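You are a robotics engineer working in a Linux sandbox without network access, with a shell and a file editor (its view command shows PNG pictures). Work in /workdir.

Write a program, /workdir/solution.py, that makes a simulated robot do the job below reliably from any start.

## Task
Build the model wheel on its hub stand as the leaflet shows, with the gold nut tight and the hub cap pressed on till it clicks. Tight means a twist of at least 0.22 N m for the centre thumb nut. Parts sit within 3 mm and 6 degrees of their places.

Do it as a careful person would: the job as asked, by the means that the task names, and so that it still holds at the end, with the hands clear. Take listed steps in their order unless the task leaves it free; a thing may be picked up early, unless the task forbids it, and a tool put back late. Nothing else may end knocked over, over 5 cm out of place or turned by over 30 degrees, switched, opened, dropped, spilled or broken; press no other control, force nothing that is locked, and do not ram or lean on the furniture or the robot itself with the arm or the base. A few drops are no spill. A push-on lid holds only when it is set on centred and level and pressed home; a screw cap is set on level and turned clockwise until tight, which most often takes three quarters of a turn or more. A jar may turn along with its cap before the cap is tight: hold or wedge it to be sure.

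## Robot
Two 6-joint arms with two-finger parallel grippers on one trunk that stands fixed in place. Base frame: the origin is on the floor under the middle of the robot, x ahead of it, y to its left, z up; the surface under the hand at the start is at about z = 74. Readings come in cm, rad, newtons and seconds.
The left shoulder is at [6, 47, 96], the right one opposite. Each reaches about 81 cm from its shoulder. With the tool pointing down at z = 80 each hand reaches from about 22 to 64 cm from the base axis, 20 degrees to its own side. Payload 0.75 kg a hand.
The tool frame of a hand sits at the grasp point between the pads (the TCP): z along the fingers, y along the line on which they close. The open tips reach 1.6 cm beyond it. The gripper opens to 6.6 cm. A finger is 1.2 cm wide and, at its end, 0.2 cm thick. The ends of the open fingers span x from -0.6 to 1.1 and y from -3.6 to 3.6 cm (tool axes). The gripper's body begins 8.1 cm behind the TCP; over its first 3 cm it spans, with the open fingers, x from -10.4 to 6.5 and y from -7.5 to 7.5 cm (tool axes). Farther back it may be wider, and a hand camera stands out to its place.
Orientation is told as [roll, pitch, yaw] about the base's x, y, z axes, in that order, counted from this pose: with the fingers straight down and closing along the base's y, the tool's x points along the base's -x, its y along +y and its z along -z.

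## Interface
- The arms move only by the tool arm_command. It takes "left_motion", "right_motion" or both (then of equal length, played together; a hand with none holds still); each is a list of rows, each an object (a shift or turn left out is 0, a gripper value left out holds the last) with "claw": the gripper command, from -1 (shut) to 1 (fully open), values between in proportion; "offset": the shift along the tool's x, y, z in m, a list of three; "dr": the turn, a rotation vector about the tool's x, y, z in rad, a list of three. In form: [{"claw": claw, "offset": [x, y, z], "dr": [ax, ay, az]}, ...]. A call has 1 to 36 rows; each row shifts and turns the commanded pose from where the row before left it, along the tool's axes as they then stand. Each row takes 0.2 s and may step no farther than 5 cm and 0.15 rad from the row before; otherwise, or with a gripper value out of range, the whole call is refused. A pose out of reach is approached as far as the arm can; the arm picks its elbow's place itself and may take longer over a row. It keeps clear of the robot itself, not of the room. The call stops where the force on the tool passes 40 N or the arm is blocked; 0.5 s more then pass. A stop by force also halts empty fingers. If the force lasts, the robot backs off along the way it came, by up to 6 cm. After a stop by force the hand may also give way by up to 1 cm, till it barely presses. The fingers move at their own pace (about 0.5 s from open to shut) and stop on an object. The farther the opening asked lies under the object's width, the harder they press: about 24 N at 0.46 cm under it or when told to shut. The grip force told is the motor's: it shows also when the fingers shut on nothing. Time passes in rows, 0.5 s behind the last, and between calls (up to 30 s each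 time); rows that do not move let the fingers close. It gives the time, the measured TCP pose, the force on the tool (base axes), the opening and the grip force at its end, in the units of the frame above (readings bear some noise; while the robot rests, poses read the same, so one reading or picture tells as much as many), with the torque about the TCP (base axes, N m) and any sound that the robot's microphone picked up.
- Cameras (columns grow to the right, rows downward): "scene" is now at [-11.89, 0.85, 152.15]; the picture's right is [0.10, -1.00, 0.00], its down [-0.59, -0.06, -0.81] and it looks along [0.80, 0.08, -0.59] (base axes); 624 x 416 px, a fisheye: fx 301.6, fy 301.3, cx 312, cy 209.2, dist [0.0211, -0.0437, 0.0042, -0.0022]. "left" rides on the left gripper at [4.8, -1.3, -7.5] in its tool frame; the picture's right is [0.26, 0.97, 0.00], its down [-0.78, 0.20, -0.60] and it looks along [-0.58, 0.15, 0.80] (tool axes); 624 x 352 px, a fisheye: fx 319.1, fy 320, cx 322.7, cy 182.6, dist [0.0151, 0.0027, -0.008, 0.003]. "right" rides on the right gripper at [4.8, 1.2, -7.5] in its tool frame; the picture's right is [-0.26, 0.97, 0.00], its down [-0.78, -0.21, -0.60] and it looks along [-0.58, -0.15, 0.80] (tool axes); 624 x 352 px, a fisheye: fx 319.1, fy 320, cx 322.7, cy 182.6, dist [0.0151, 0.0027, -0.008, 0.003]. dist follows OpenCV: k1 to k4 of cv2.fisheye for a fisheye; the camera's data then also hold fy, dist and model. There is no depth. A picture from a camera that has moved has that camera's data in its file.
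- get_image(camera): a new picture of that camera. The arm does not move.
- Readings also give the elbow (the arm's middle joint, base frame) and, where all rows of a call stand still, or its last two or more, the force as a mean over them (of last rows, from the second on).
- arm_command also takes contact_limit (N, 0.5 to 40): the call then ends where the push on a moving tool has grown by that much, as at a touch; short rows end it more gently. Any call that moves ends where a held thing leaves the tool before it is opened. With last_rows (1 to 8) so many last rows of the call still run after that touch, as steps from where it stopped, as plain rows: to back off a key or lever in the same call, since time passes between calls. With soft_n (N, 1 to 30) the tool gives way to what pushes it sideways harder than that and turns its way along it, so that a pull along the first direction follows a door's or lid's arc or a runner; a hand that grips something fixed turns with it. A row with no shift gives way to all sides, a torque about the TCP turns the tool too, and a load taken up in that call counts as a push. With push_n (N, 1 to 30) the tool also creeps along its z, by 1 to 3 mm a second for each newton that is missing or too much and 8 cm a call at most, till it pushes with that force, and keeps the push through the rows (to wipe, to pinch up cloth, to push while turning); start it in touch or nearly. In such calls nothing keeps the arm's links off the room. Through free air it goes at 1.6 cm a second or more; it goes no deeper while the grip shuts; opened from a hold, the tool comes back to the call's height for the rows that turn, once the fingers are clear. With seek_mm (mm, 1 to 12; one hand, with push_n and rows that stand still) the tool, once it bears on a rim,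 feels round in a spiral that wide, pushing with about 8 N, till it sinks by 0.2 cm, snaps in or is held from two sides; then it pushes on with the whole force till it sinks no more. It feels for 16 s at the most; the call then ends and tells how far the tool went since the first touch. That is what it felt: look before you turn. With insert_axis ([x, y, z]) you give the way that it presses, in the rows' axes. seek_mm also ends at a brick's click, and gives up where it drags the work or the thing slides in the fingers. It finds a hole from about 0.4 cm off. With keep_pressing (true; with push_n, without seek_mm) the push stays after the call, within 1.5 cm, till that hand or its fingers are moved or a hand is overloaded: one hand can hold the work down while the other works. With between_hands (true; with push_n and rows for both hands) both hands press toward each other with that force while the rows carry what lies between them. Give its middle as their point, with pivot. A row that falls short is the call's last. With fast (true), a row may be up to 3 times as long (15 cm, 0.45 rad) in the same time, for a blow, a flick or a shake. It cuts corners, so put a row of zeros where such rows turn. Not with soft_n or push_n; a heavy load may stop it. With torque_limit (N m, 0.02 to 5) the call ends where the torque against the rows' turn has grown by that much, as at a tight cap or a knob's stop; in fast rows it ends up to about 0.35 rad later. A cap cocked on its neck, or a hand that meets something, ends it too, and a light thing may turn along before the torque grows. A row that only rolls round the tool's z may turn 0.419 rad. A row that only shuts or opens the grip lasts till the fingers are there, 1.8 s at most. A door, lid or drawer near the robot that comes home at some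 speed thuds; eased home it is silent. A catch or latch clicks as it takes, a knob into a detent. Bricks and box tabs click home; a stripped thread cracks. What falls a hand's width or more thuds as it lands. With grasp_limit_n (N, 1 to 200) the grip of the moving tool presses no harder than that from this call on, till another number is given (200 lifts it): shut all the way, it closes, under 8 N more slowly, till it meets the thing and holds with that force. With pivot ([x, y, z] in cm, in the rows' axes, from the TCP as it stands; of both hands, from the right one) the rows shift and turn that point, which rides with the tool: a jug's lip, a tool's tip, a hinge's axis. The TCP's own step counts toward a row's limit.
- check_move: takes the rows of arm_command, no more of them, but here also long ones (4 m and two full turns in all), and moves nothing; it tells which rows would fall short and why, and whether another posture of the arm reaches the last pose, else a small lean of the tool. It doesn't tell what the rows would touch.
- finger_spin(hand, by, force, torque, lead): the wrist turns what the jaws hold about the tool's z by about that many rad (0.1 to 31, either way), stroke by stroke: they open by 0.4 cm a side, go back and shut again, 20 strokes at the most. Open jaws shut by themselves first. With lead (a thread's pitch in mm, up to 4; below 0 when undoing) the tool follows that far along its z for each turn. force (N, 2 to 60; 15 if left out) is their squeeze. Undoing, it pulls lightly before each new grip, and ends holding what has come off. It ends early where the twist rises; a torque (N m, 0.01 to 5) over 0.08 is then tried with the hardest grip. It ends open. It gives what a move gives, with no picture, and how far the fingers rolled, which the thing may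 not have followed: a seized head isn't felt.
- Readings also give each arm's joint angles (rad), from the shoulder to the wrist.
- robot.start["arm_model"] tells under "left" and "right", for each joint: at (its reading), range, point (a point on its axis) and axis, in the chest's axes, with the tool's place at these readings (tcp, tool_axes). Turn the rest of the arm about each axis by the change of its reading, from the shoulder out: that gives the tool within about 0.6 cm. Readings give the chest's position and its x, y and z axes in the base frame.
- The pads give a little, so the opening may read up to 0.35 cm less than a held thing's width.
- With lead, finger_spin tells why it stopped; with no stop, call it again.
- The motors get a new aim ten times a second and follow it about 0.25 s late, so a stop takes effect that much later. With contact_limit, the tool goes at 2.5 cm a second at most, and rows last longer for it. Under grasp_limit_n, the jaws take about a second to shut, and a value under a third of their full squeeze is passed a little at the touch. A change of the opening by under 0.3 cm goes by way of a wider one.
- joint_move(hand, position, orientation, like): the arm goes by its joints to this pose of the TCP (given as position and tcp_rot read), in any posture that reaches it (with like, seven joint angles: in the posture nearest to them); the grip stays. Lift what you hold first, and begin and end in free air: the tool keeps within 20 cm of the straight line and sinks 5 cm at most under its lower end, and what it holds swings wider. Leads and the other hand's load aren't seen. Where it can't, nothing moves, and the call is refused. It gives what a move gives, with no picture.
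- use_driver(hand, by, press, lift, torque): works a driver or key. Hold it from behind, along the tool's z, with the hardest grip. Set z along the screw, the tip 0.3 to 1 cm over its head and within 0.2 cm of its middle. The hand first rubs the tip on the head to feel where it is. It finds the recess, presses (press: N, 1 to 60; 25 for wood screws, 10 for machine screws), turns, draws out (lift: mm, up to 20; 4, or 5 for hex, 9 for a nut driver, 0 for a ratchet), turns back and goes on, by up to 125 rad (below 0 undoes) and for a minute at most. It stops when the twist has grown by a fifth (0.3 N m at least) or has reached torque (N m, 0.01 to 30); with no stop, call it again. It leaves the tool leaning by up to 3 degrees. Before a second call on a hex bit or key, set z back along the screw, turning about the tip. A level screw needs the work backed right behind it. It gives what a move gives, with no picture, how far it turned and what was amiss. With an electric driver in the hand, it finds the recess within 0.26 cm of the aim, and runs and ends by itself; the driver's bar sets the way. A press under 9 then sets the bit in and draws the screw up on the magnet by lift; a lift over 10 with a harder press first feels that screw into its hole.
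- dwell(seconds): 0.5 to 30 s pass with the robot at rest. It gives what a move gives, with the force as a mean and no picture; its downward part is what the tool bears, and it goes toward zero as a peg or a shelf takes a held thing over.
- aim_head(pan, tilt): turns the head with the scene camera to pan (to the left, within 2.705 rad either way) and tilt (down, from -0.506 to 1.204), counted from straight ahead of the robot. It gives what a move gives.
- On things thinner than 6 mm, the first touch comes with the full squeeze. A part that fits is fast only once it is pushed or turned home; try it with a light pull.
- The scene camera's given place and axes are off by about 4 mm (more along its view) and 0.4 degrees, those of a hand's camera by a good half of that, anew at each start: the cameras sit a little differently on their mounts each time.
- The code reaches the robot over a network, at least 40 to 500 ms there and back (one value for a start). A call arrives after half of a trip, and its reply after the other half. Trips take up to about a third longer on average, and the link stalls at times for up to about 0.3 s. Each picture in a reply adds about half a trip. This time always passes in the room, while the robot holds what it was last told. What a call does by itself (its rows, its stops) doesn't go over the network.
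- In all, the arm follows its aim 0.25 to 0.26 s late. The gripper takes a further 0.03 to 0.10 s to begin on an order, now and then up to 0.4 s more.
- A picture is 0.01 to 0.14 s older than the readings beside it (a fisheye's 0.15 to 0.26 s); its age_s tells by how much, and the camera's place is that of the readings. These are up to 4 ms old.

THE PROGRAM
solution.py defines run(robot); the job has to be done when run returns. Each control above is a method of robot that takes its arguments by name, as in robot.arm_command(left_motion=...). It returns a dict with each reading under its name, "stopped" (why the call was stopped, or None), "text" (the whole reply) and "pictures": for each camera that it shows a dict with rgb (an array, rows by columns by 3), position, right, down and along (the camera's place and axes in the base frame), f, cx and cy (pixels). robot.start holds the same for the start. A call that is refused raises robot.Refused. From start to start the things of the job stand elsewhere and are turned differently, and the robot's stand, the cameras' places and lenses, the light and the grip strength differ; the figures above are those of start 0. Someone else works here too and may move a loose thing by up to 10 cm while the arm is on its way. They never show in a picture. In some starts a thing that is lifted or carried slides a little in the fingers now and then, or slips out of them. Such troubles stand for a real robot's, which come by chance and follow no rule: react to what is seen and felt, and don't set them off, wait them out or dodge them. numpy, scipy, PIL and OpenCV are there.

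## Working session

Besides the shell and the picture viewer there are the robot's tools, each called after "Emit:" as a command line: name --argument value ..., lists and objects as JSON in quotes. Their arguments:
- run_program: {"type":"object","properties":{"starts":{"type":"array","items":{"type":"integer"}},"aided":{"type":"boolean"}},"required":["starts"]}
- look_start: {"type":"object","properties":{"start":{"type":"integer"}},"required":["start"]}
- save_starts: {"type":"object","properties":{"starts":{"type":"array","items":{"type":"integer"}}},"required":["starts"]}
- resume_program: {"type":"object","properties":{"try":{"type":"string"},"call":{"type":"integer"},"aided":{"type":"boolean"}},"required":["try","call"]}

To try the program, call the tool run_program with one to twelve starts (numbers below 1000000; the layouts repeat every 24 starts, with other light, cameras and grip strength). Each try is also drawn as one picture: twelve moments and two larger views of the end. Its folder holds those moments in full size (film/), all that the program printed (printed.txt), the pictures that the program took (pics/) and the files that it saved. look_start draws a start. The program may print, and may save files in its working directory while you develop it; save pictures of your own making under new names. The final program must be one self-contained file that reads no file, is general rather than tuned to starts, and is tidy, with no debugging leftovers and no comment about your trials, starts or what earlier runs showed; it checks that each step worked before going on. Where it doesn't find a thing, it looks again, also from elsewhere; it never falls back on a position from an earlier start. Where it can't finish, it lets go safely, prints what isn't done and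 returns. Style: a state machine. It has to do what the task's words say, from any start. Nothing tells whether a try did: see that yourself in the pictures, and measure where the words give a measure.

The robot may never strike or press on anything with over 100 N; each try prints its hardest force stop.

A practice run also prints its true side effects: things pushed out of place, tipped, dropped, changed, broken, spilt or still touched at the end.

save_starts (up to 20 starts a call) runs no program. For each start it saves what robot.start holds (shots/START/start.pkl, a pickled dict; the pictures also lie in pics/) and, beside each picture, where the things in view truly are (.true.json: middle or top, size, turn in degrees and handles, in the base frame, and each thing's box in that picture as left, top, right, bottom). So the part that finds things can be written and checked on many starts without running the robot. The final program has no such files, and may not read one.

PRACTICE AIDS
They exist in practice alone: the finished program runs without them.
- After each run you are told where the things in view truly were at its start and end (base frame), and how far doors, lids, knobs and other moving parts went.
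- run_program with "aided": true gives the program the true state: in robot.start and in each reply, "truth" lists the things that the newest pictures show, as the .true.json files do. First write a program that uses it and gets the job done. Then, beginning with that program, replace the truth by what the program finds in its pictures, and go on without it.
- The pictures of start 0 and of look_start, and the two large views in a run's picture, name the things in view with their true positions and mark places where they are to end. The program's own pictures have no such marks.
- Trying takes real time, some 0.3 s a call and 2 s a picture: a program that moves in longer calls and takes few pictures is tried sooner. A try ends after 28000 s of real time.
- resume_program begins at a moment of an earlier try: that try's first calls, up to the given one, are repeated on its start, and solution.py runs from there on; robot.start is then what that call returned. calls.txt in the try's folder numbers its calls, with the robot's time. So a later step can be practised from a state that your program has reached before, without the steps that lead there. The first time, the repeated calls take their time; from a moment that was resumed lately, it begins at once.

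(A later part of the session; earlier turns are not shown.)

```bash
cd /workdir; cat src/a_base.py src/b_vision.py
```

```text
"""Build the model wheel on its hub stand.

The program keeps a model of the table (parts, arms and cameras, with their uncertainty), corrects it by
matching the parts' edges in every picture, and works through the leaflet as a state machine.
Lengths are in cm, angles in rad, poses are 4 x 4 matrices and twists are (turn, shift).
"""
import copy
from collections import Counter, namedtuple
from contextlib import suppress

import cv2
import numpy as np
from scipy.ndimage import gaussian_filter1d, maximum_filter, maximum_filter1d
from scipy.spatial import ConvexHull
from scipy.spatial.transform import Rotation

PI = np.pi
UP = np.array([0.0, 0.0, 1.0])
HANDS = ("left", "right")
TABLE_Z, MAT_Z = 74.0, 75.2
MAT_HALF = np.array([15.5, 41.0])
WALL_Y = -64.0  # the wall along the table's right edge, in the mat's frame


# ---------------------------------------------------------------------------------------------- poses

def norm(v):
    return np.linalg.norm(v, axis=-1)


def unit(v):
    return v / np.maximum(norm(v), 1e-12)[..., None]


def wrap(angle, period=2 * PI):
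    return (angle + period / 2) % period - period / 2


def pose(rotation=np.eye(3), position=(0, 0, 0)):
    T = np.eye(4)
    T[:3, :3], T[:3, 3] = rotation, position
    return T


def shift(x=0.0, y=0.0, z=0.0):
    return pose(position=(x, y, z))


def spin(axis, angle):
    """Turns about one of the coordinate axes; the angle may be an array."""
    T = np.zeros(np.shape(angle) + (4, 4)) + np.eye(4)
    i, j = (axis + 1) % 3, (axis + 2) % 3
    T[..., i, i] = T[..., j, j] = np.cos(angle)
    T[..., j, i], T[..., i, j] = np.sin(angle), -np.sin(angle)
    return T


def rx(angle):
    return spin(0, angle)


def ry(angle):
    return spin(1, angle)


def rz(angle):
    return spin(2, angle)


def inverse(T):
    return np.linalg.inv(T)


def apply(T, points):
    return np.asarray(points) @ np.swapaxes(T[..., :3, :3], -1, -2) + (T[:3, 3] if T.ndim == 2 else T[:, None, :3, 3])


def twisted(twist):
    return pose(cv2.Rodrigues(np.array(twist[:3], float))[0], twist[3:])


def twist_of(T):
    return np.r_[Rotation.from_matrix(T[:3, :3]).as_rotvec(), T[:3, 3]]


def blend(A, B, share):
    return A @ twisted(share * twist_of(inverse(A) @ B))


def adjoint(T):
    A = np.zeros((6, 6))
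    A[:3, :3] = A[3:, 3:] = T[:3, :3]
    A[3:, :3] = np.cross(T[:3, 3], T[:3, :3], axisb=0, axisc=0)
    return A


def aligning(a, b):
    """The smallest turn that takes direction a to direction b."""
    axis = np.cross(a, b)
    return twisted(np.r_[unit(axis) * np.arctan2(norm(axis), np.dot(a, b)), 0, 0, 0])


def turned_about(point, turn, T):
    return shift(*point) @ turn @ shift(*-np.asarray(point)) @ T


def angle_between(a, b):
    return np.arccos(np.clip(np.sum(unit(a) * unit(b), -1), -1, 1))


def sigmas(turn, move):
    return np.r_[np.broadcast_to(turn, 3), np.broadcast_to(move, 3)]


# ----------------------------------------------------------------------------------------- kinematics

UPPER_ARM, FOREARM, HAND_LENGTH, KINK = 30.59, 30.0, 19.97, 0.1962
SHOULDER = {"left": np.array([6.0, 47.0, 96.0]), "right": np.array([6.0, -47.0, 96.0])}
FINGERS_DOWN = ry(PI)


def chain(hand, q):
    """The frames of the six joints and, last, of the tool."""
    frames = [shift(*SHOULDER[hand]) @ rz(q[..., 0])]
    for step in (ry(q[..., 1]), shift(z=UPPER_ARM) @ ry(q[..., 2]), shift(z=FOREARM) @ rz(q[..., 3]),
                 ry(q[..., 4]), rz(q[..., 5]), shift(z=HAND_LENGTH)):
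        frames.append(frames[-1] @ step)
    return frames


def forward(hand, q):
    return chain(hand, q)[-1]


def joints_for(hand, T):
    """Joint angles for tool poses; the elbow's bend is 0 where a pose is out of reach."""
    wrist = T[..., :3, 3] - HAND_LENGTH * T[..., :3, 2] - SHOULDER[hand]
    waist = np.arctan2(wrist[..., 1], wrist[..., 0])
    bend = np.arccos(np.clip((norm(wrist) ** 2 - UPPER_ARM ** 2 - FOREARM ** 2) / (2 * UPPER_ARM * FOREARM), -1, 1))
    lift = (np.arctan2(norm(wrist[..., :2]), wrist[..., 2])
            - np.arctan2(FOREARM * np.sin(bend), UPPER_ARM + FOREARM * np.cos(bend)))
    M = ry(-lift - bend) @ rz(-waist) @ T
    return np.stack([waist, lift, bend, np.arctan2(M[..., 1, 2], M[..., 0, 2]),
                     np.arccos(np.clip(M[..., 2, 2], -1, 1)), np.arctan2(M[..., 2, 1], -M[..., 2, 0])], -1)


def strain(q):
    """How awkward postures are; infinite near the joints' ends and near singular postures."""
    room = np.stack([q[..., 2] - 0.36, 2.6 - q[..., 2], q[..., 4] - 0.3, 2.1 - q[..., 4], 4 * (1.4 - q[..., 1]),
                     2.85 - abs(q[..., 5]), 1.7 - abs(q[..., 3]), 1.5 - abs(q[..., 0])], -1)
    cost = (np.maximum(0.3 - room, 0) ** 2).sum(-1) * 12 + 0.03 * q[..., 5] ** 2 + 0.1 * q[..., 3] ** 2
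    return np.where(room.min(-1) < 0, np.inf, cost)


# --------------------------------------------------------------------------------------------- shapes

GREY, RED, BLUE, GOLD, GREEN, ANY = range(6)


def polygon(radius, corners, start=0.0):
    angles = start + np.arange(corners) * 2 * PI / corners
    return radius * np.c_[np.cos(angles), np.sin(angles)]


def rectangle(x0, x1, y0, y1):
    return np.array([[x0, y0], [x1, y0], [x1, y1], [x0, y1]], float)


def at_height(outline, z):
    return np.c_[outline, np.full(len(outline), z)]


class Shape:
    """A rigid thing: edges to look for, triangles that hide what is behind, and solids to keep clear of."""

    def __init__(self, tone, step, period=2 * PI):
        self.tone, self.step = tone, step
        self.period = period  # the turn about z after which it looks the same; 0 if it is round
        self.triangles, self.edges, self.rings, self.hulls, self.lumps = [], [], [], [], []

    def loft(self, rings, closed=False, skip=()):
        """Adds a skin over rings that run anticlockwise and go up the outside; skip lists rings with no edge."""
        V = np.array(rings, float)
        A, B = (V, np.roll(V, -1, 0)) if closed else (V[:-1], V[1:])
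        A1, B1 = np.roll(A, -1, 1), np.roll(B, -1, 1)
        N = unit(np.cross(B1 - A, B - A1))
        self.lumps.append(V.reshape(-1, 3))
        self.triangles += [np.stack(corners, 2).reshape(-1, 3, 3) for corners in ((A, A1, B1), (A, B1, B))]
        below, above = np.roll(N, 1, 0), N
        if not closed:
            ends = []
            for ring in (V[0, ::-1], V[-1]):
                middle, following = ring.mean(0), np.roll(ring, -1, 0)
                self.triangles.append(np.stack([ring, following, np.broadcast_to(middle, ring.shape)], 1))
                ends.append(np.broadcast_to(unit(np.cross(ring - middle, following - middle).sum(0)), V[:1].shape))
            below, above = np.concatenate([ends[0], N]), np.concatenate([N, ends[1]])
        keep = [i for i in range(len(V)) if i not in skip]
        self.add_edges(V[keep], np.roll(V, -1, 1)[keep], below[keep], above[keep])
        self.add_edges(A, B, np.roll(N, 1, 1), N)
        return self

    def add_edges(self, *columns):
        start, end, side_a, side_b = [np.reshape(c, (-1, 3)) for c in columns]
        counts = np.maximum(1, np.round(norm(end - start) / self.step)).astype(int)
        i = np.repeat(np.arange(len(counts)), counts)
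        share = (np.arange(len(i)) - (np.cumsum(counts) - counts)[i] + 0.5) / counts[i]
        self.edges.append(np.stack([start[i] + (end - start)[i] * share[:, None], unit(end - start)[i],
                                    side_a[i], side_b[i]], 1))

    def lathe(self, profile, corners, closed=False, skip=(), solids=None):
        radii, heights = np.array(profile, float).T
        self.rings += solids or [(radii.min() if closed else -radii.max(), radii.max(), heights.min(), heights.max())]
        circle = polygon(np.cos(PI / corners) ** -0.5, corners)
        return self.loft([at_height(circle * r, z) for r, z in profile], closed, skip)

    def block(self, *layers, frame=np.eye(4), skip=()):
        """Adds a convex block from layers of (outline, height)."""
        rings = [apply(frame, at_height(*layer)) for layer in layers]
        self.hulls.append(np.unique(ConvexHull(np.concatenate(rings)).equations.round(4), axis=0))
        return self.loft(rings, skip=skip)

    def done(self):
        self.triangles = np.concatenate(self.triangles)
        self.points, self.along, self.side_a, self.side_b = np.concatenate(self.edges).transpose(1, 0, 2)
        self.crease = np.sum(self.side_a * self.side_b, 1) < 0.7
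        corners = np.unique(self.triangles.reshape(-1, 3).round(3), axis=0)
        self.corners = corners[ConvexHull(corners).vertices]
        self.middle = (corners.min(0) + corners.max(0)) / 2
        self.radius = norm(corners - self.middle).max()
        self.probes = self.points[np.unique(np.round(self.points / max(0.5, self.radius / 7)), axis=0, return_index=True)[1]]
        return self

    def hides(self, eye, points):
        """Which of the points this shape hides from the eye (all in its own frame)."""
        distance = norm(points - eye)
        rays = (points - eye) / distance[:, None]
        hidden = np.zeros(len(points), bool)
        near = np.nonzero(norm(np.cross(rays, self.middle - eye)) < self.radius)[0]
        if len(near):
            a, b, c = (self.triangles - eye).transpose(1, 0, 2)
            normal = np.cross(b - a, c - a)
            front = np.sum(normal * a, 1) < 0
            a, b, c, normal, rays = [v.astype(np.float32) for v in (a[front], b[front], c[front], normal[front], rays[near])]
            hit = (rays @ np.cross(a, b).T < 0) & (rays @ np.cross(b, c).T < 0) & (rays @ np.cross(c, a).T < 0)
            ray, face = np.nonzero(hit)
            depth = np.sum(normal[face] * a[face], 1) / np.minimum(np.sum(normal[face] * rays[ray], 1), -1e-9)
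            hidden[near[ray[depth < distance[near[ray]] - 0.15]]] = True
        return hidden

    def distance(self, points):
        """About how far points in its own frame lie outside this shape."""
        gaps = [(points @ hull[:, :3].T + hull[:, 3]).max(-1) for hull in self.hulls]
        r, z = norm(points[..., :2]), points[..., 2]
        for r0, r1, z0, z1 in self.rings:
            across, height = np.maximum(r0 - r, r - r1), np.maximum(z0 - z, z - z1)
            gaps.append(np.hypot(np.maximum(across, 0), np.maximum(height, 0)) + np.minimum(np.maximum(across, height), 0))
        return np.min(gaps, 0)


FIFTH = 2 * PI / 5
TAB_ANGLE, TAB_RADIUS = -0.3 * PI, 5.5
AXLE_TOP = 8.4


def make_shapes():
    mat = Shape(GREEN, 0.8)
    outline = rectangle(-MAT_HALF[0], MAT_HALF[0], -MAT_HALF[1], MAT_HALF[1])
    mat.block((outline, 0), (outline, MAT_Z - TABLE_Z), skip=[0])

    stand = Shape(GREY, 0.2)
    stand.lathe([(7.5, 0), (7.5, 1.12)], 56).lathe([(2.23, 1.12), (2.23, 2.13)], 28, skip=[0])
    stand.lathe([(1.22, 2.13), (1.22, 3.6)], 20, skip=[1]).lathe([(0.55, 5.05), (0.55, AXLE_TOP - 0.03)], 16, skip=[0])
    stand.block(*[(polygon(r, 5, PI), z) for r, z in ((1.2, 3.6), (1.2, 4.78), (1.0, 5.05))], skip=[0])
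    tab = rectangle(TAB_RADIUS - 0.25, TAB_RADIUS + 0.25, -0.78, 0.78)
    stand.block((tab, 1.12), (tab, 2.17), frame=rz(TAB_ANGLE))

    disc = Shape(GREY, 0.25, 0)
    disc.lathe([(1.28, 0), (4.6, 0), (4.6, 0.54), (2.38, 0.54), (2.38, 1.57), (1.28, 1.57)], 40, closed=True,
               solids=[(1.28, 4.6, 0, 0.6), (1.28, 2.4, 0, 1.6)])

    caliper = Shape(RED, 0.12)
    body, jaw = rectangle(-0.15, 1.25, -1.39, 1.39), rectangle(-1.22, -0.15, -1.18, 1.18)
    caliper.block((body, 0), (body, 2.25)).block((jaw, 1.67), (jaw, 2.29))

    rim = Shape(GREY, 0.25, FIFTH)
    rim.lathe([(6.65, 0), (7.6, 0), (7.6, 0.33), (6.94, 0.33), (6.94, 3.6), (6.65, 3.6)], 56, closed=True,
              solids=[(6.65, 7.6, 0, 0.35), (6.65, 6.95, 0, 3.6)])
    rim.lathe([(2.22, 2.1), (2.22, 3.43)], 28, skip=[0], solids=[(1.0, 2.22, 2.1, 3.45)])
    spoke = rectangle(2.15, 6.65, -0.48, 0.48)
    for k in range(5):
        rim.block((spoke, 2.3), (spoke, 3.27), frame=rz(k * FIFTH), skip=[0])
    keyhole = at_height(polygon(1.22, 5, PI), 3.44)
    rim.add_edges(keyhole, np.roll(keyhole, 1, 0), [UP] * 5, [unit(UP * 0.6 - unit(p - 3.44 * UP)) for p in keyhole])

    tyre = Shape(GREY, 0.3, 0)
    tyre.lathe([(7.15, 0), (8.7, 0), (9.2, 0.55), (9.2, 2.85), (8.7, 3.4), (7.15, 3.4)], 56, closed=True)

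    spacer = Shape(GREY, 0.12, 0)
    spacer.lathe([(0.69, 0), (1.82, 0), (1.82, 0.86), (0.69, 0.86)], 24, closed=True)

    nut = Shape(GOLD, 0.12, PI / 6)
    nut.lathe([(0.59, 0), (1.73, 0), (1.73, 1.27), (0.59, 1.27)], 12, closed=True)

    insert = Shape(BLUE, 0.15)
    arc = np.linspace(-0.56, 0.56, 9)
    plate = np.r_[np.c_[6.46 * np.cos(arc) - 5.06, 6.46 * np.sin(arc)], [[-1.45, 2.09], [-1.45, -2.09]]]
    insert.block((plate, 0), (plate, 0.82))
    insert.block((rectangle(-1.11, 1.11, -0.3, 0.3), 0.82), (rectangle(-0.56, 0.97, -0.3, 0.3), 2.02))

    cap = Shape(BLUE, 0.12, 0)
    cap.lathe([(0.02, 1.1), (0.6, 1.1), (0.6, 0), (1.25, 0), (1.25, 1.18), (0.75, 1.48), (0.02, 1.57)], 24, closed=True,
              solids=[(0.6, 1.25, 0, 1.3), (-1, 1, 1.1, 1.6)])

    shapes = dict(mat=mat, stand=stand, disc=disc, caliper=caliper, rim=rim, tyre=tyre, spacer=spacer, nut=nut,
                  insert=insert, cap=cap)
    return {kind: shape.done() for kind, shape in shapes.items()}


SHAPES = make_shapes()
LEAFLET = Shape(ANY, 5.0).block((rectangle(0, 15, -24, 24), 0), (rectangle(4, 15, -24, 24), 27)).done()

# Cuts through the finger on the +y side, from its root to its tip; y counts from the gripping face.
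FINGER = np.array([at_height(np.array(outline), z) for outline, z in (
    ([(-3.3, 0.9), (1.8, 0.9), (1.8, 3.1), (-3.3, 3.1)], -8.1),
    ([(-2.7, 0.6), (2.8, 0.6), (2.8, 2.75), (-2.7, 2.75)], -6.1),
    ([(-2.4, 0.55), (3.05, 0.55), (3.05, 2.65), (-2.4, 2.65)], -5.0),
    ([(-2.0, 0.52), (1.95, 0.5), (2.03, 2.53), (-2.0, 2.53)], -4.0),
    ([(-0.07, 0.0), (0.9, 0.0), (0.9, 0.24), (-0.07, 0.24)], 1.5))])
FINGERTIP = np.array([0.42, 0.0, 1.5])
PALM = (((-2.8, 2.8), (-7.5, 7.5), (-11.5, -8.1)), ((-10.4, -5.0), (-2.3, 2.3), (-13.5, -8.1)),
        ((4.0, 5.6), (-2.4, 2.4), (-9.0, -6.9)), ((5.6, 6.6), (-2.4, 2.4), (-9.5, -8.0)),
        ((-3.0, 3.0), (-3.0, 3.0), (-23.0, -11.5)))


def finger_cuts(opening, cuts=FINGER):
    """Both fingers' cuts at this opening, each running anticlockwise."""
    near = cuts + [0, opening / 2, 0]
    return near, (near * [1, -1, 1])[:, ::-1]


def finger_ends(opening):
    """The fingers' free ends, whose outlines tell how the camera sits on the hand."""
    shape = Shape(ANY, 0.15)
    for cuts in finger_cuts(opening, np.array([0.72 * FINGER[3] + 0.28 * FINGER[4], FINGER[4]])):
        shape.loft(cuts, skip=[0])
    shape.done().crease[:] = False
    return shape


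def hand_points(opening):
    """Points on the skin of the hand, closest together at the fingertips."""
    shares = np.array([0, 0.06, 0.13, 0.22, 0.32, 0.43, 0.55, 0.7, 0.85])[:, None, None]
    cuts = np.concatenate([FINGER[:4], FINGER[4] + shares * (FINGER[3] - FINGER[4])])
    cuts = np.concatenate([cuts, (cuts + np.roll(cuts, 1, 1))[:, 1::2] / 2], 1)
    boxes = [np.stack(np.meshgrid(*[np.linspace(a, b, int((b - a) / 3) + 2) for a, b in box]), -1) for box in PALM]
    return np.concatenate([p.reshape(-1, 3) for p in (*finger_cuts(opening, cuts), *boxes)])
# --------------------------------------------------------------------------------------------- vision

FEWEST_MARKS = 10


def soft(x):
    return np.clip(0.5 + x, 0, 1)


def sample(image, pixels):
    column, row = pixels.reshape(len(pixels), -1, 2).astype(np.float32).transpose(2, 0, 1)
    values = cv2.remap(image, column, row, cv2.INTER_LINEAR, borderMode=cv2.BORDER_REPLICATE)
    return values.reshape(pixels.shape[:-1] + image.shape[2:])


class View:
    """One fisheye picture and the pose that its camera is believed to have had."""

    def __init__(self, camera, picture, white):
        self.camera, self.white, self.joints = camera, white, None
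        self.image = cv2.GaussianBlur(np.asarray(picture["rgb"], np.float32), (0, 0), 0.7)
        self.size = np.array(self.image.shape[1::-1])
        left, _, right = np.linalg.svd(np.array([picture["right"], picture["down"], picture["along"]]).T)
        self.told = self.pose = pose(left @ right, picture["position"])
        self.focal = np.array([picture["f"], picture["fy"]])
        self.centre = np.array([picture["cx"], picture["cy"]])
        self.lens = np.r_[np.array(picture["dist"])[::-1], 1.0]
        self.covered = np.zeros(self.image.shape[:2], np.uint8)

    @property
    def eye(self):
        return self.pose[:3, 3]

    def pixels(self, points):
        local = (np.asarray(points) - self.eye) @ self.pose[:3, :3]
        off_axis = np.maximum(norm(local[..., :2]), 1e-9)
        angle = np.arctan2(off_axis, local[..., 2])
        bent = angle * np.polyval(self.lens, np.minimum(angle, 1.35) ** 2)
        return local[..., :2] * (bent / off_axis)[..., None] * self.focal + self.centre

    def rays(self, pixels):
        flat = (np.asarray(pixels, float) - self.centre) / self.focal
        angle = bent = np.maximum(norm(flat), 1e-9)
        for _ in range(6):
            angle = bent / np.polyval(self.lens, np.minimum(angle, 1.35) ** 2)
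        local = np.concatenate([flat * (np.sin(angle) / bent)[..., None], np.cos(angle)[..., None]], -1)
        return local @ self.pose[:3, :3].T

    def meets(self, pixels, z):
        """Where the rays of pixels meet a level plane."""
        rays = self.rays(pixels)
        return self.eye + rays * ((z - self.eye[2]) / np.minimum(rays[..., 2], -1e-3))[..., None]

    def silhouette(self, shape, T):
        mask = np.zeros_like(self.covered)
        for corners in (16 * self.pixels(apply(T, shape.triangles.reshape(-1, 3)))).astype(np.int32).reshape(-1, 3, 2):
            cv2.fillConvexPoly(mask, corners, 1, shift=4)
        return mask

    def cover_fingers(self, tool, opening):
        shares = np.linspace(0, 1, 5)[:, None, None]
        for cuts in finger_cuts(opening):
            slices = np.concatenate([a + shares * (b - a) for a, b in zip(cuts, cuts[1:])])
            for pair in zip(slices, slices[1:]):
                corners = self.pixels(apply(tool, np.concatenate(pair))).round().astype(np.int32)
                cv2.fillConvexPoly(self.covered, cv2.convexHull(corners), 1)
        self.covered = cv2.dilate(self.covered, np.ones((7, 7), np.uint8))

    def shows(self, pixels):
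        inside = np.all((pixels > 3) & (pixels < self.size - 4), -1)
        column, row = np.moveaxis(np.clip(pixels, 0, self.size - 1).round().astype(int), -1, 0)
        return inside & (self.covered[row, column] == 0)

    def colours(self, pixels):
        return sample(self.image, pixels)

    def likeness(self, colours, tone):
        """From 0 to 1, how well colours fit a tone; hues count from that of the mat."""
        logs = np.log((colours + 6) / (self.white + 6))
        red, blue = logs[..., 0] - logs[..., 1], logs[..., 2] - logs[..., 1]
        if tone == RED:
            return soft((red + 0.8 * blue - 0.5) / 0.3)
        if tone == BLUE:
            return soft((blue - red - 0.35) / 0.3)
        if tone == GOLD:
            return soft((-blue - 0.55) / 0.2) * soft((0.3 - red - 0.8 * blue) / 0.2)
        if tone == GREEN:
            return soft((0.075 - np.hypot(red, 0.6 * blue)) / 0.05)
        if tone == GREY:
            return soft((red - 0.05) / 0.05) * soft((0.26 - red + blue) / 0.14) * soft((0.12 + red - blue) / 0.1)
        return np.ones(red.shape)


class Marks:
    """The points at which a posed shape should show edges in a view, and the edges found near them."""

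    def __init__(self, view, shape, T, occluders=(), spacing=3, masked=True):
        self.view, self.shape = view, shape
        eye = apply(inverse(T), view.eye)
        facing = np.sum(unit(eye - shape.points) * [shape.side_a, shape.side_b], 2)
        outline = (facing[0] > 0) != (facing[1] > 0)
        i = np.nonzero(outline | (shape.crease & (facing[0] > 0)))[0]
        pixels = view.pixels(apply(T, shape.points[i]))
        keep = np.unique((pixels // spacing) @ [1, 4096], return_index=True)[1]
        i, pixels = i[keep], pixels[keep]
        keep = view.shows(pixels) if masked else np.all((pixels > 3) & (pixels < view.size - 4), -1)
        for other, where in ((shape, T), *occluders):
            back = inverse(where)
            keep[keep] = ~other.hides(apply(back, view.eye), apply(back @ T, shape.points[i[keep]]))
        self.index = i = i[keep]
        # A face seen at a grazing angle mirrors its surroundings, so the thing's colour ends at its near edge.
        coloured = np.clip((facing[:, i] - 0.1) / 0.35, 0, 1)
        self.outline = np.where(shape.crease[i], abs(coloured[0] - coloured[1]), 1.0)
        self.inner = shape.crease[i] * coloured.min(0)
        self.trust = 0.2 + 0.8 * (self.outline + self.inner)
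        self.place(T)

    def __len__(self):
        return len(self.index)

    def place(self, T):
        points = self.shape.points[self.index]
        self.pixels = self.view.pixels(apply(T, points))
        slopes = np.stack([self.view.pixels(apply(T, points + step)) - self.pixels for step in 1e-3 * np.eye(3)], 2) / 1e-3
        along = unit(np.einsum("nij,nj->ni", slopes, self.shape.along[self.index]))
        normal = np.c_[-along[:, 1], along[:, 0]]
        gain = np.einsum("ni,nij->nj", normal, slopes)
        sign = np.where(np.sum(gain * (self.shape.side_a + self.shape.side_b)[self.index], 1) < 0, -1, 1)[:, None]
        self.normal, gain = normal * sign, gain * sign
        self.gain = np.c_[np.cross(points, gain), gain]
        return self

    def scan(self, reach):
        """Measures the edge strength across each mark, favouring outlines that have the thing's tone inside."""
        steps = np.arange(-reach - 3, reach + 3.01, 0.5)
        across = self.pixels[:, None] + self.normal[:, None] * steps[:, None]
        along = (self.normal[:, ::-1] * [1.5, -1.5])[:, None]
        colours = sum(self.view.colours(across + k * along) for k in (-1, 0, 1)) / 3
        change = (colours[:, 2:] - colours[:, :-2])[:, 3:-3]
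        level = gaussian_filter1d(colours, 5, axis=1, mode="nearest")[:, 4:-4] + 6
        brightness = np.sum(change * unit(level), 2) ** 2
        strength = np.sqrt(brightness + 25 * np.maximum(np.sum(change ** 2, 2) - brightness, 0)) / (norm(level) + 60)
        likeness = self.view.likeness(colours, self.shape.tone)
        self.steps, self.strength = steps[4:-4], strength
        self.inside, self.outside = likeness[:, :-8], likeness[:, 8:]
        peaks = (strength >= maximum_filter1d(strength, 3, axis=1)) & (strength > 0.022)
        peaks[:, [0, -1]] = False
        self.peaks = peaks * np.minimum(strength / 0.09, 1) * (0.25 + 0.75 * self.inside)
        return self

    def match(self, expected, width):
        """Offsets of the likeliest edges near the expected offsets, and how much to trust each."""
        scores = self.peaks * np.exp(-0.5 * ((self.steps - expected[:, None]) / width) ** 2)
        rows, best = np.arange(len(self)), np.clip(scores.argmax(1), 1, len(self.steps) - 2)
        a, b, c = [self.strength[rows, best + k] for k in (-1, 0, 1)]
        offsets = self.steps[best] + 0.5 * np.clip(0.5 * (a - c) / np.minimum(a - 2 * b + c, -1e-9), -1, 1)
        return offsets, self.peaks[rows, best] / (1 + ((offsets - expected) / (0.6 * width)) ** 4)

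    def evidence(self, twist, width):
        """Normal equations for a twist from the marks' pose; outlines may all be a little wide or narrow."""
        offsets, weights = self.match(self.gain @ twist, width)
        weights = weights * self.trust
        rows = np.c_[self.gain, self.outline]
        H, b = rows.T @ (rows * weights[:, None]) / 0.6, rows.T @ (weights * offsets) / 0.6
        share = H[:6, 6] / (H[6, 6] + 0.4 ** -2)
        return H[:6, :6] - np.outer(share, H[6, :6]), b[:6] - share * b[6]

    def support(self, twist=np.zeros(6)):
        """For each mark, from 0 to 1, how well the picture bears it out."""
        return self.match(self.gain @ twist, 1.6)[1]

    def contrast(self):
        """From -1 to 1, how much more the thing's tone shows inside its outline than outside."""
        column = len(self.steps) // 2
        return self.outline @ (self.inside - self.outside)[:, column] / max(self.outline.sum(), 1)

    def agreement(self, twist=np.zeros(6)):
        weights = self.outline + 0.4 * self.inner
        return weights @ self.support(twist) / max(weights.sum(), 1e-9)


def hunt(marks, gains, rounds=(3.0, 2.2, 1.6, 1.2)):
    """Searches widely for the unit-variance unknowns that put most marks on edges; gains are in pixels."""
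    random = np.random.RandomState(0)
    pick = np.linspace(0, len(gains) - 1, min(len(gains), 260)).astype(int)
    peaks, gains, steps = np.concatenate([m.peaks for m in marks])[pick], gains[pick].astype(np.float32), marks[0].steps
    trust = np.concatenate([m.trust for m in marks])[pick, None]
    count = gains.shape[1]
    trials = np.r_[np.zeros((1, count)), 1.1 * random.randn(1500, count)]
    for blur in rounds:
        field = np.minimum(gaussian_filter1d(peaks, 2 * blur, axis=1) * 5 * blur, 1)
        field = np.pad(trust * (field - 0.7 * field.mean(1, keepdims=True)), ((0, 0), (1, 1))).astype(np.float32)
        columns = np.clip(((gains @ trials.T.astype(np.float32) - steps[0]) * 2 + 1.5).astype(np.int32), 0, len(steps) + 1)
        scores = np.take_along_axis(field, columns, 1).sum(0) - 0.7 * np.sum(trials ** 2, 1)
        best = trials[np.argsort(-scores)[:30]]
        spread = np.linalg.cholesky(np.linalg.inv(gains.T @ gains / len(gains) * count / blur ** 2 + 2 * np.eye(count)))
        trials = np.r_[best, best[random.randint(30, size=700)] + random.randn(700, count) @ spread.T]
    return best[0]


class Fit:
    """Twists for several sightings of shapes, drawn from their joint prior toward the edges in the pictures."""

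    def __init__(self, poses, prior):
        self.poses, self.prior, self.posterior = poses, prior, prior
        self.H, self.b, self.twists = np.zeros_like(prior), np.zeros(len(prior)), np.zeros((len(poses), 6))

    def posed(self, k):
        return self.poses[k] @ twisted(self.twists[k])

    def capture(self, marks):
        """Searches as widely as the doubt asks for. Marks are given by the number of their sighting."""
        rows = np.concatenate([np.arange(6 * k, 6 * k + 6) for k in marks])
        values, vectors = np.linalg.eigh(self.posterior[np.ix_(rows, rows)])
        root = vectors * np.sqrt(np.maximum(values, 0))
        gains = np.concatenate([m.gain @ root[6 * i:6 * i + 6] for i, m in enumerate(marks.values())])
        blur = np.percentile(norm(gains), 80)
        if blur > 1.0:
            modes = np.linalg.svd(gains, full_matrices=False)[2][:6].T
            scans = [m.scan(int(min(3 * blur + 3, 45))) for m in marks.values()]
            self.twists[list(marks)] += (root @ modes @ hunt(scans, gains @ modes)).reshape(-1, 6)
        self.settle({k: m.place(self.posed(k)).scan(5) for k, m in marks.items()}, (2.5, 2.0, 1.5, 1.4))

    def settle(self, marks, widths):
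        """Draws the marks onto edges ever more tightly, drops sightings that don't agree, and tells how all agree."""
        origin = self.twists.copy()
        for width in widths:
            for k, m in marks.items():
                s, moved = slice(6 * k, 6 * k + 6), self.twists[k] - origin[k]
                self.H[s, s], self.b[s] = 0, 0
                if len(m) >= FEWEST_MARKS and (width != widths[-1] or m.agreement(moved) > 0.4):
                    self.H[s, s], self.b[s] = m.evidence(moved, width)
                    self.b[s] += self.H[s, s] @ origin[k]
            self.posterior = self.prior @ np.linalg.inv(np.eye(len(self.b)) + self.H @ self.prior)
            self.twists = (self.posterior @ self.b).reshape(-1, 6)
        return {k: m.agreement(self.twists[k] - origin[k]) for k, m in marks.items() if len(m) >= FEWEST_MARKS}

    def finish(self, marks):
        return self.settle({k: m.scan(3) if len(m) else m for k, m in marks.items()}, (1.5, 1.2, 1.1))
```

```bash
cd /workdir; cat src/c_world.py
```

```text
# ---------------------------------------------------------------------------------------- world model

ARM_ERRORS = dict(joints=[0.01, 0.008, 0.01, 0.035, 0.025, 0.03], sag=[1e-4, 0.006, 0.01, 0.02, 0.02, 1e-4],
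                  base=sigmas(0.004, 0.2), play=sigmas(0.003, 0.05), mount=sigmas(0.003, [0.22, 0.2, 0.25]))

# A thing may have shifted by sigma along the axes of frame; that is tried if enough of its marks agree too little.
Doubt = namedtuple("Doubt", "name sigma frame content fewest", defaults=(np.eye(4), 0.8, 0))


class Body:
    """A thing whose pose is kept relative to its parent: the room (None), a hand or another thing."""

    def __init__(self, kind, local, parent, block):
        self.kind, self.shape, self.local, self.parent, self.block = kind, SHAPES[kind], local, parent, block
        self.sure = False
        self.shown = 0  # how many of its marks the last view should have shown
        self.seen = 0.0  # from 0 to 1, how well that view bore them out


class World:
    """A Kalman filter over the things' poses and the errors of the arms and cameras."""

    def __init__(self, start):
        self.blocks, self.errors, self.covariance = {}, np.zeros(0), np.zeros((0, 0))
        self.bodies, self.joints, self.openings, self.mounts, self.pictured = {}, {}, {}, {}, {}
        self.whites = dict.fromkeys(HANDS + ("scene",))
        self.leaflet, self.latched = None, False
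        self.mishaps = {hand: [] for hand in HANDS}
        self.new_block("scene", sigmas(0.008, [0.35, 0.35, 0.5]))
        self.read(start)
        for hand in HANDS:
            for name, sigma in ARM_ERRORS.items():
                self.new_block((hand, name), sigma)
            camera = View(hand, start["pictures"][hand], None).told
            self.mounts[hand] = inverse(forward(hand, self.joints[hand])) @ camera

    def copy(self):
        other = copy.copy(self)
        other.blocks, other.errors, other.covariance = dict(self.blocks), self.errors.copy(), self.covariance.copy()
        other.bodies = {name: copy.copy(body) for name, body in self.bodies.items()}
        return other

    def new_block(self, key, sigma):
        if key not in self.blocks:
            self.blocks[key] = slice(len(self.errors), len(self.errors) + 6)
            self.errors, self.covariance = np.pad(self.errors, (0, 6)), np.pad(self.covariance, (0, 6))
        block = self.blocks[key]
        self.covariance[block] = self.covariance[:, block] = self.errors[block] = 0
        self.covariance[block, block] = np.diag(np.square(sigma))
        return block

    def read(self, reply):
        for hand in HANDS:
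            turn = Rotation.from_euler("xyz", reply[hand + "_tcp_rot"]).as_matrix()
            self.joints[hand] = joints_for(hand, pose(turn, reply[hand + "_position"]) @ FINGERS_DOWN)
            self.openings[hand] = reply[hand + "_width"]
        heard = str(reply.get("heard"))
        self.latched = "pop" not in heard and (self.latched or "snap" in heard or "click" in heard)

    def put(self, name, kind, T, sigma, parent=None):
        """Starts afresh on a thing that has the pose T in the room and rides with parent."""
        body = self.bodies[name] = Body(kind, inverse(self.pose(parent)) @ T, parent, self.new_block(name, np.zeros(6)))
        self.loosen(name, sigma, shift(*body.shape.middle))
        return body

    def loosen(self, name, sigma, frame=np.eye(4)):
        """Adds doubt along the axes of a frame that is given relative to the thing."""
        block, spread = self.blocks[name], adjoint(frame) * sigma
        if name in self.bodies and not self.bodies[name].shape.period:
            spread[2] = 0
        self.covariance[block, block] += spread @ spread.T

    def held(self, hand):
        return next((name for name, body in self.bodies.items() if body.parent == hand), None)

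    def family(self, name):
        """A thing and all that rides on it."""
        riders = [other for other, body in self.bodies.items() if body.parent == name]
        return [name] + [member for rider in riders for member in self.family(rider)]

    def tool_frame(self, hand, q=None):
        """The tool's true pose at these readings, and its twist for each error of the filter."""
        q = self.joints[hand] if q is None else q
        error = {name: self.errors[self.blocks[hand, name]] for name in ARM_ERRORS}
        frames = chain(hand, q)
        axes = np.array([T[:3, k] for T, k in zip(frames, (2, 1, 1, 2, 1, 2))])
        origins = np.array([T[:3, 3] for T in frames])
        weights = ((2, 0.9, origins[2]), (4, 0.5, origins[4]), (6, 0.8, (origins[4] + origins[6]) / 2))
        load = sum(mass * np.cross(at - origins[:6], axes)[:, 2] * (np.arange(6) < carried) for carried, mass, at in weights) / 50
        shoulder = shift(*SHOULDER[hand])
        T = (shoulder @ twisted(error["base"]) @ inverse(shoulder)
             @ forward(hand, q + error["joints"] + error["sag"] * load) @ twisted(error["play"]))
        screws = np.c_[axes, np.cross(origins[:6], axes)].T
        J = np.zeros((6, len(self.errors)))
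        for name, columns in dict(joints=screws, sag=screws * load, base=adjoint(shoulder), play=adjoint(T)).items():
            J[:, self.blocks[hand, name]] = columns
        return T, J

    def tool(self, hand, q=None):
        return self.tool_frame(hand, q)[0]

    def postures(self, hand, tools):
        """About the joint readings at which the tool truly has each of these poses."""
        shoulder = shift(*SHOULDER[hand])
        base = shoulder @ twisted(self.errors[self.blocks[hand, "base"]]) @ inverse(shoulder)
        return joints_for(hand, inverse(base) @ tools) - self.errors[self.blocks[hand, "joints"]]

    def readings_for(self, hand, T):
        """The joint readings at which the tool truly has the pose T."""
        aim = q = self.postures(hand, T)
        for _ in range(3):
            q = q + wrap(aim - self.postures(hand, self.tool(hand, q)))
        return q

    def frame(self, name):
        if name is None:
            return np.eye(4), np.zeros((6, len(self.errors)))
        if name in HANDS:
            return self.tool_frame(name)
        body = self.bodies[name]
        T, J = self.frame(body.parent)
        T = T @ body.local
        J[:, body.block] += adjoint(T)
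        return T, J

    def pose(self, name):
        return self.frame(name)[0]

    def middle(self, name):
        return apply(self.pose(name), self.bodies[name].shape.middle)

    def mount(self, hand):
        return self.mounts[hand] @ twisted(self.errors[self.blocks[hand, "mount"]])

    def camera_frame(self, view):
        if view.camera in HANDS:
            T, J = self.tool_frame(view.camera, view.joints)
            T, block = T @ self.mount(view.camera), self.blocks[view.camera, "mount"]
        else:
            block = self.blocks["scene"]
            T, J = view.told @ twisted(self.errors[block]), self.frame(None)[1]
        J[:, block] += adjoint(T)
        return T, J

    def attach(self, name, parent):
        """Lets a thing ride with another parent from now on."""
        body = self.bodies[name]
        (T, J), (parent_T, parent_J) = self.frame(name), self.frame(parent)
        change = np.eye(len(self.errors))
        change[body.block] = adjoint(inverse(T)) @ (J - parent_J)
        self.covariance = change @ self.covariance @ change.T
        body.local, body.parent = inverse(parent_T) @ T, parent

    def correct(self, A, H, b, noise):
        """Takes in normal equations H, b on the quantities A x, which bear noise of their own."""
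        spread = self.covariance @ A.T
        gain = spread @ np.linalg.inv(np.eye(len(A)) + H @ (A @ spread + np.diag(noise)))
        self.errors = self.errors + gain @ b
        self.covariance = self.covariance - gain @ H @ spread.T
        self.covariance = (self.covariance + self.covariance.T) / 2
        for body in self.bodies.values():
            body.local = body.local @ twisted(self.errors[body.block])
            self.errors[body.block] = 0

    def view(self, camera, picture):
        """Wraps a new picture. A hand's play is drawn anew as far as the hand has moved since its last one."""
        view = View(camera, picture, self.whites[camera])
        if camera in HANDS:
            told = view.told @ inverse(self.mounts[camera])
            view.joints = self.joints[camera] = joints_for(camera, told)
            moved = twist_of(inverse(self.pictured.get(camera, told)) @ told)
            kept, block = 0.85 * np.exp(-norm(moved[:3]) / 0.5 - norm(moved[3:]) / 10), self.blocks[camera, "play"]
            self.errors[block] *= kept
            self.covariance[block] *= kept
            self.covariance[:, block] *= kept
            self.loosen((camera, "play"), np.sqrt(1 - kept ** 2) * ARM_ERRORS["play"])
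            self.pictured[camera] = told
        view.pose = self.camera_frame(view)[0]
        if camera in HANDS:
            view.cover_fingers(self.tool(camera), self.openings[camera])
        if "mat" in self.bodies:
            self.balance(view)
        return view

    def balance(self, view):
        """Takes the mat's colour in this view as the standard for hues."""
        grid = np.stack(np.meshgrid(*[np.arange(2 - half, half - 1, 1.0) for half in MAT_HALF], [1.2]), -1).reshape(-1, 3)
        points = apply(self.pose("mat"), grid)
        points = points[view.shows(view.pixels(points))]
        for shape, T in self.solids(without=["mat"]):
            points = points[~shape.hides(apply(inverse(T), view.eye), apply(inverse(T), points))]
        if len(points) > 60:
            colours = view.colours(view.pixels(points))
            greenness = colours[:, 1] / (colours[:, 0] + colours[:, 2] + 1)
            self.whites[view.camera] = np.median(colours[greenness >= np.percentile(greenness, 20)], 0)
        view.white = self.whites["scene"] if self.whites[view.camera] is None else self.whites[view.camera]

    def solids(self, without=()):
        return [(body.shape, self.pose(name)) for name, body in self.bodies.items() if name not in without]

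    def track(self, view, doubted=None):
        """Corrects the model by a view, and notes for each thing how much of it is shown and how well it is seen."""
        for body in self.bodies.values():
            body.seen, body.shown = 0.0, 0
        names = sorted(self.bodies, key=lambda name: (-self.bodies[name].shape.radius, name))
        bodies, frames = [self.bodies[name] for name in names], [self.frame(name) for name in names]
        shapes, hand = [body.shape for body in bodies], view.camera
        apart = [names.index(name) for name in self.family(doubted)] if doubted else []
        anchors = [k for k, body in enumerate(bodies) if body.sure and body.parent not in HANDS and k not in apart]
        groups = [anchors, apart] + [[k] for k in range(len(names)) if k not in anchors + apart]
        if hand in HANDS and self.openings[hand] > 4 and not self.held(hand):
            groups.insert(0, [len(names)])
            shapes.append(finger_ends(self.openings[hand]))
            frames.append(self.tool_frame(hand))
        view.pose, camera_J = self.camera_frame(view)
        A = np.concatenate([adjoint(inverse(T)) @ (J - camera_J) for T, J in frames])
        noise = np.concatenate([sigmas(0.02 / shape.radius, 0.012) ** 2 for shape in shapes])
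        fit = Fit([T for T, _ in frames], A @ self.covariance @ A.T + np.diag(noise))

        def marks_of(k):
            if k == len(names):
                return Marks(view, shapes[k], fit.posed(k), masked=False)
            others = [(shapes[i], fit.posed(i)) for i, name in enumerate(names) if i != k and name != "mat"]
            return Marks(view, shapes[k], fit.posed(k), others, 5 if names[k] == "mat" else 3)

        found = []
        for group in groups:
            marks = {k: m for k in group for m in [marks_of(k)] if len(m) >= FEWEST_MARKS}
            if marks:
                fit.capture(marks)
                found += marks
        marks = {k: marks_of(k) for k in found}
        for k, agreement in fit.finish(marks).items():
            if k < len(names):
                bodies[k].seen, bodies[k].shown = agreement, len(marks[k])
        self.correct(A, fit.H, fit.b, noise)
        view.pose = self.camera_frame(view)[0]

    def agreement(self, name):
        """How well the last view bore out a thing with all that rides on it, and by how many marks."""
        bodies = [self.bodies[member] for member in self.family(name)]
        count = sum(body.shown for body in bodies)
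        return sum(body.seen * body.shown for body in bodies) / max(count, 1), count

    def track_doubting(self, view, doubts):
        """Tracks as usual, unless the view fits clearly better with a thing shifted as one of the doubts allows."""
        before = self.copy()
        self.track(view, doubts[-1].name if doubts and doubts[-1].name != "stand" else None)
        for doubt in doubts:
            for prior, share in zip((before.copy(), before.copy()), (0.35, 1.0)):
                agreement, count = self.agreement(doubt.name)
                if agreement < doubt.content and count >= doubt.fewest:
                    prior.loosen(doubt.name, share * doubt.sigma, doubt.frame)
                    rival = prior.copy()
                    rival.track(view, doubt.name)
                    if rival.agreement(doubt.name)[0] > agreement + 0.1:
                        before, self.errors, self.covariance, self.bodies = prior, rival.errors, rival.covariance, rival.bodies
        view.pose = self.camera_frame(view)[0]

    def over_mat(self, points):
        """How far points lie inside the mat's outline."""
        return np.min(MAT_HALF - abs(apply(inverse(self.pose("mat")), points)[..., :2]), -1)

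    def from_wall(self, points):
        return apply(inverse(self.pose("mat")), points)[..., 1] - WALL_Y if "mat" in self.bodies else np.inf
```

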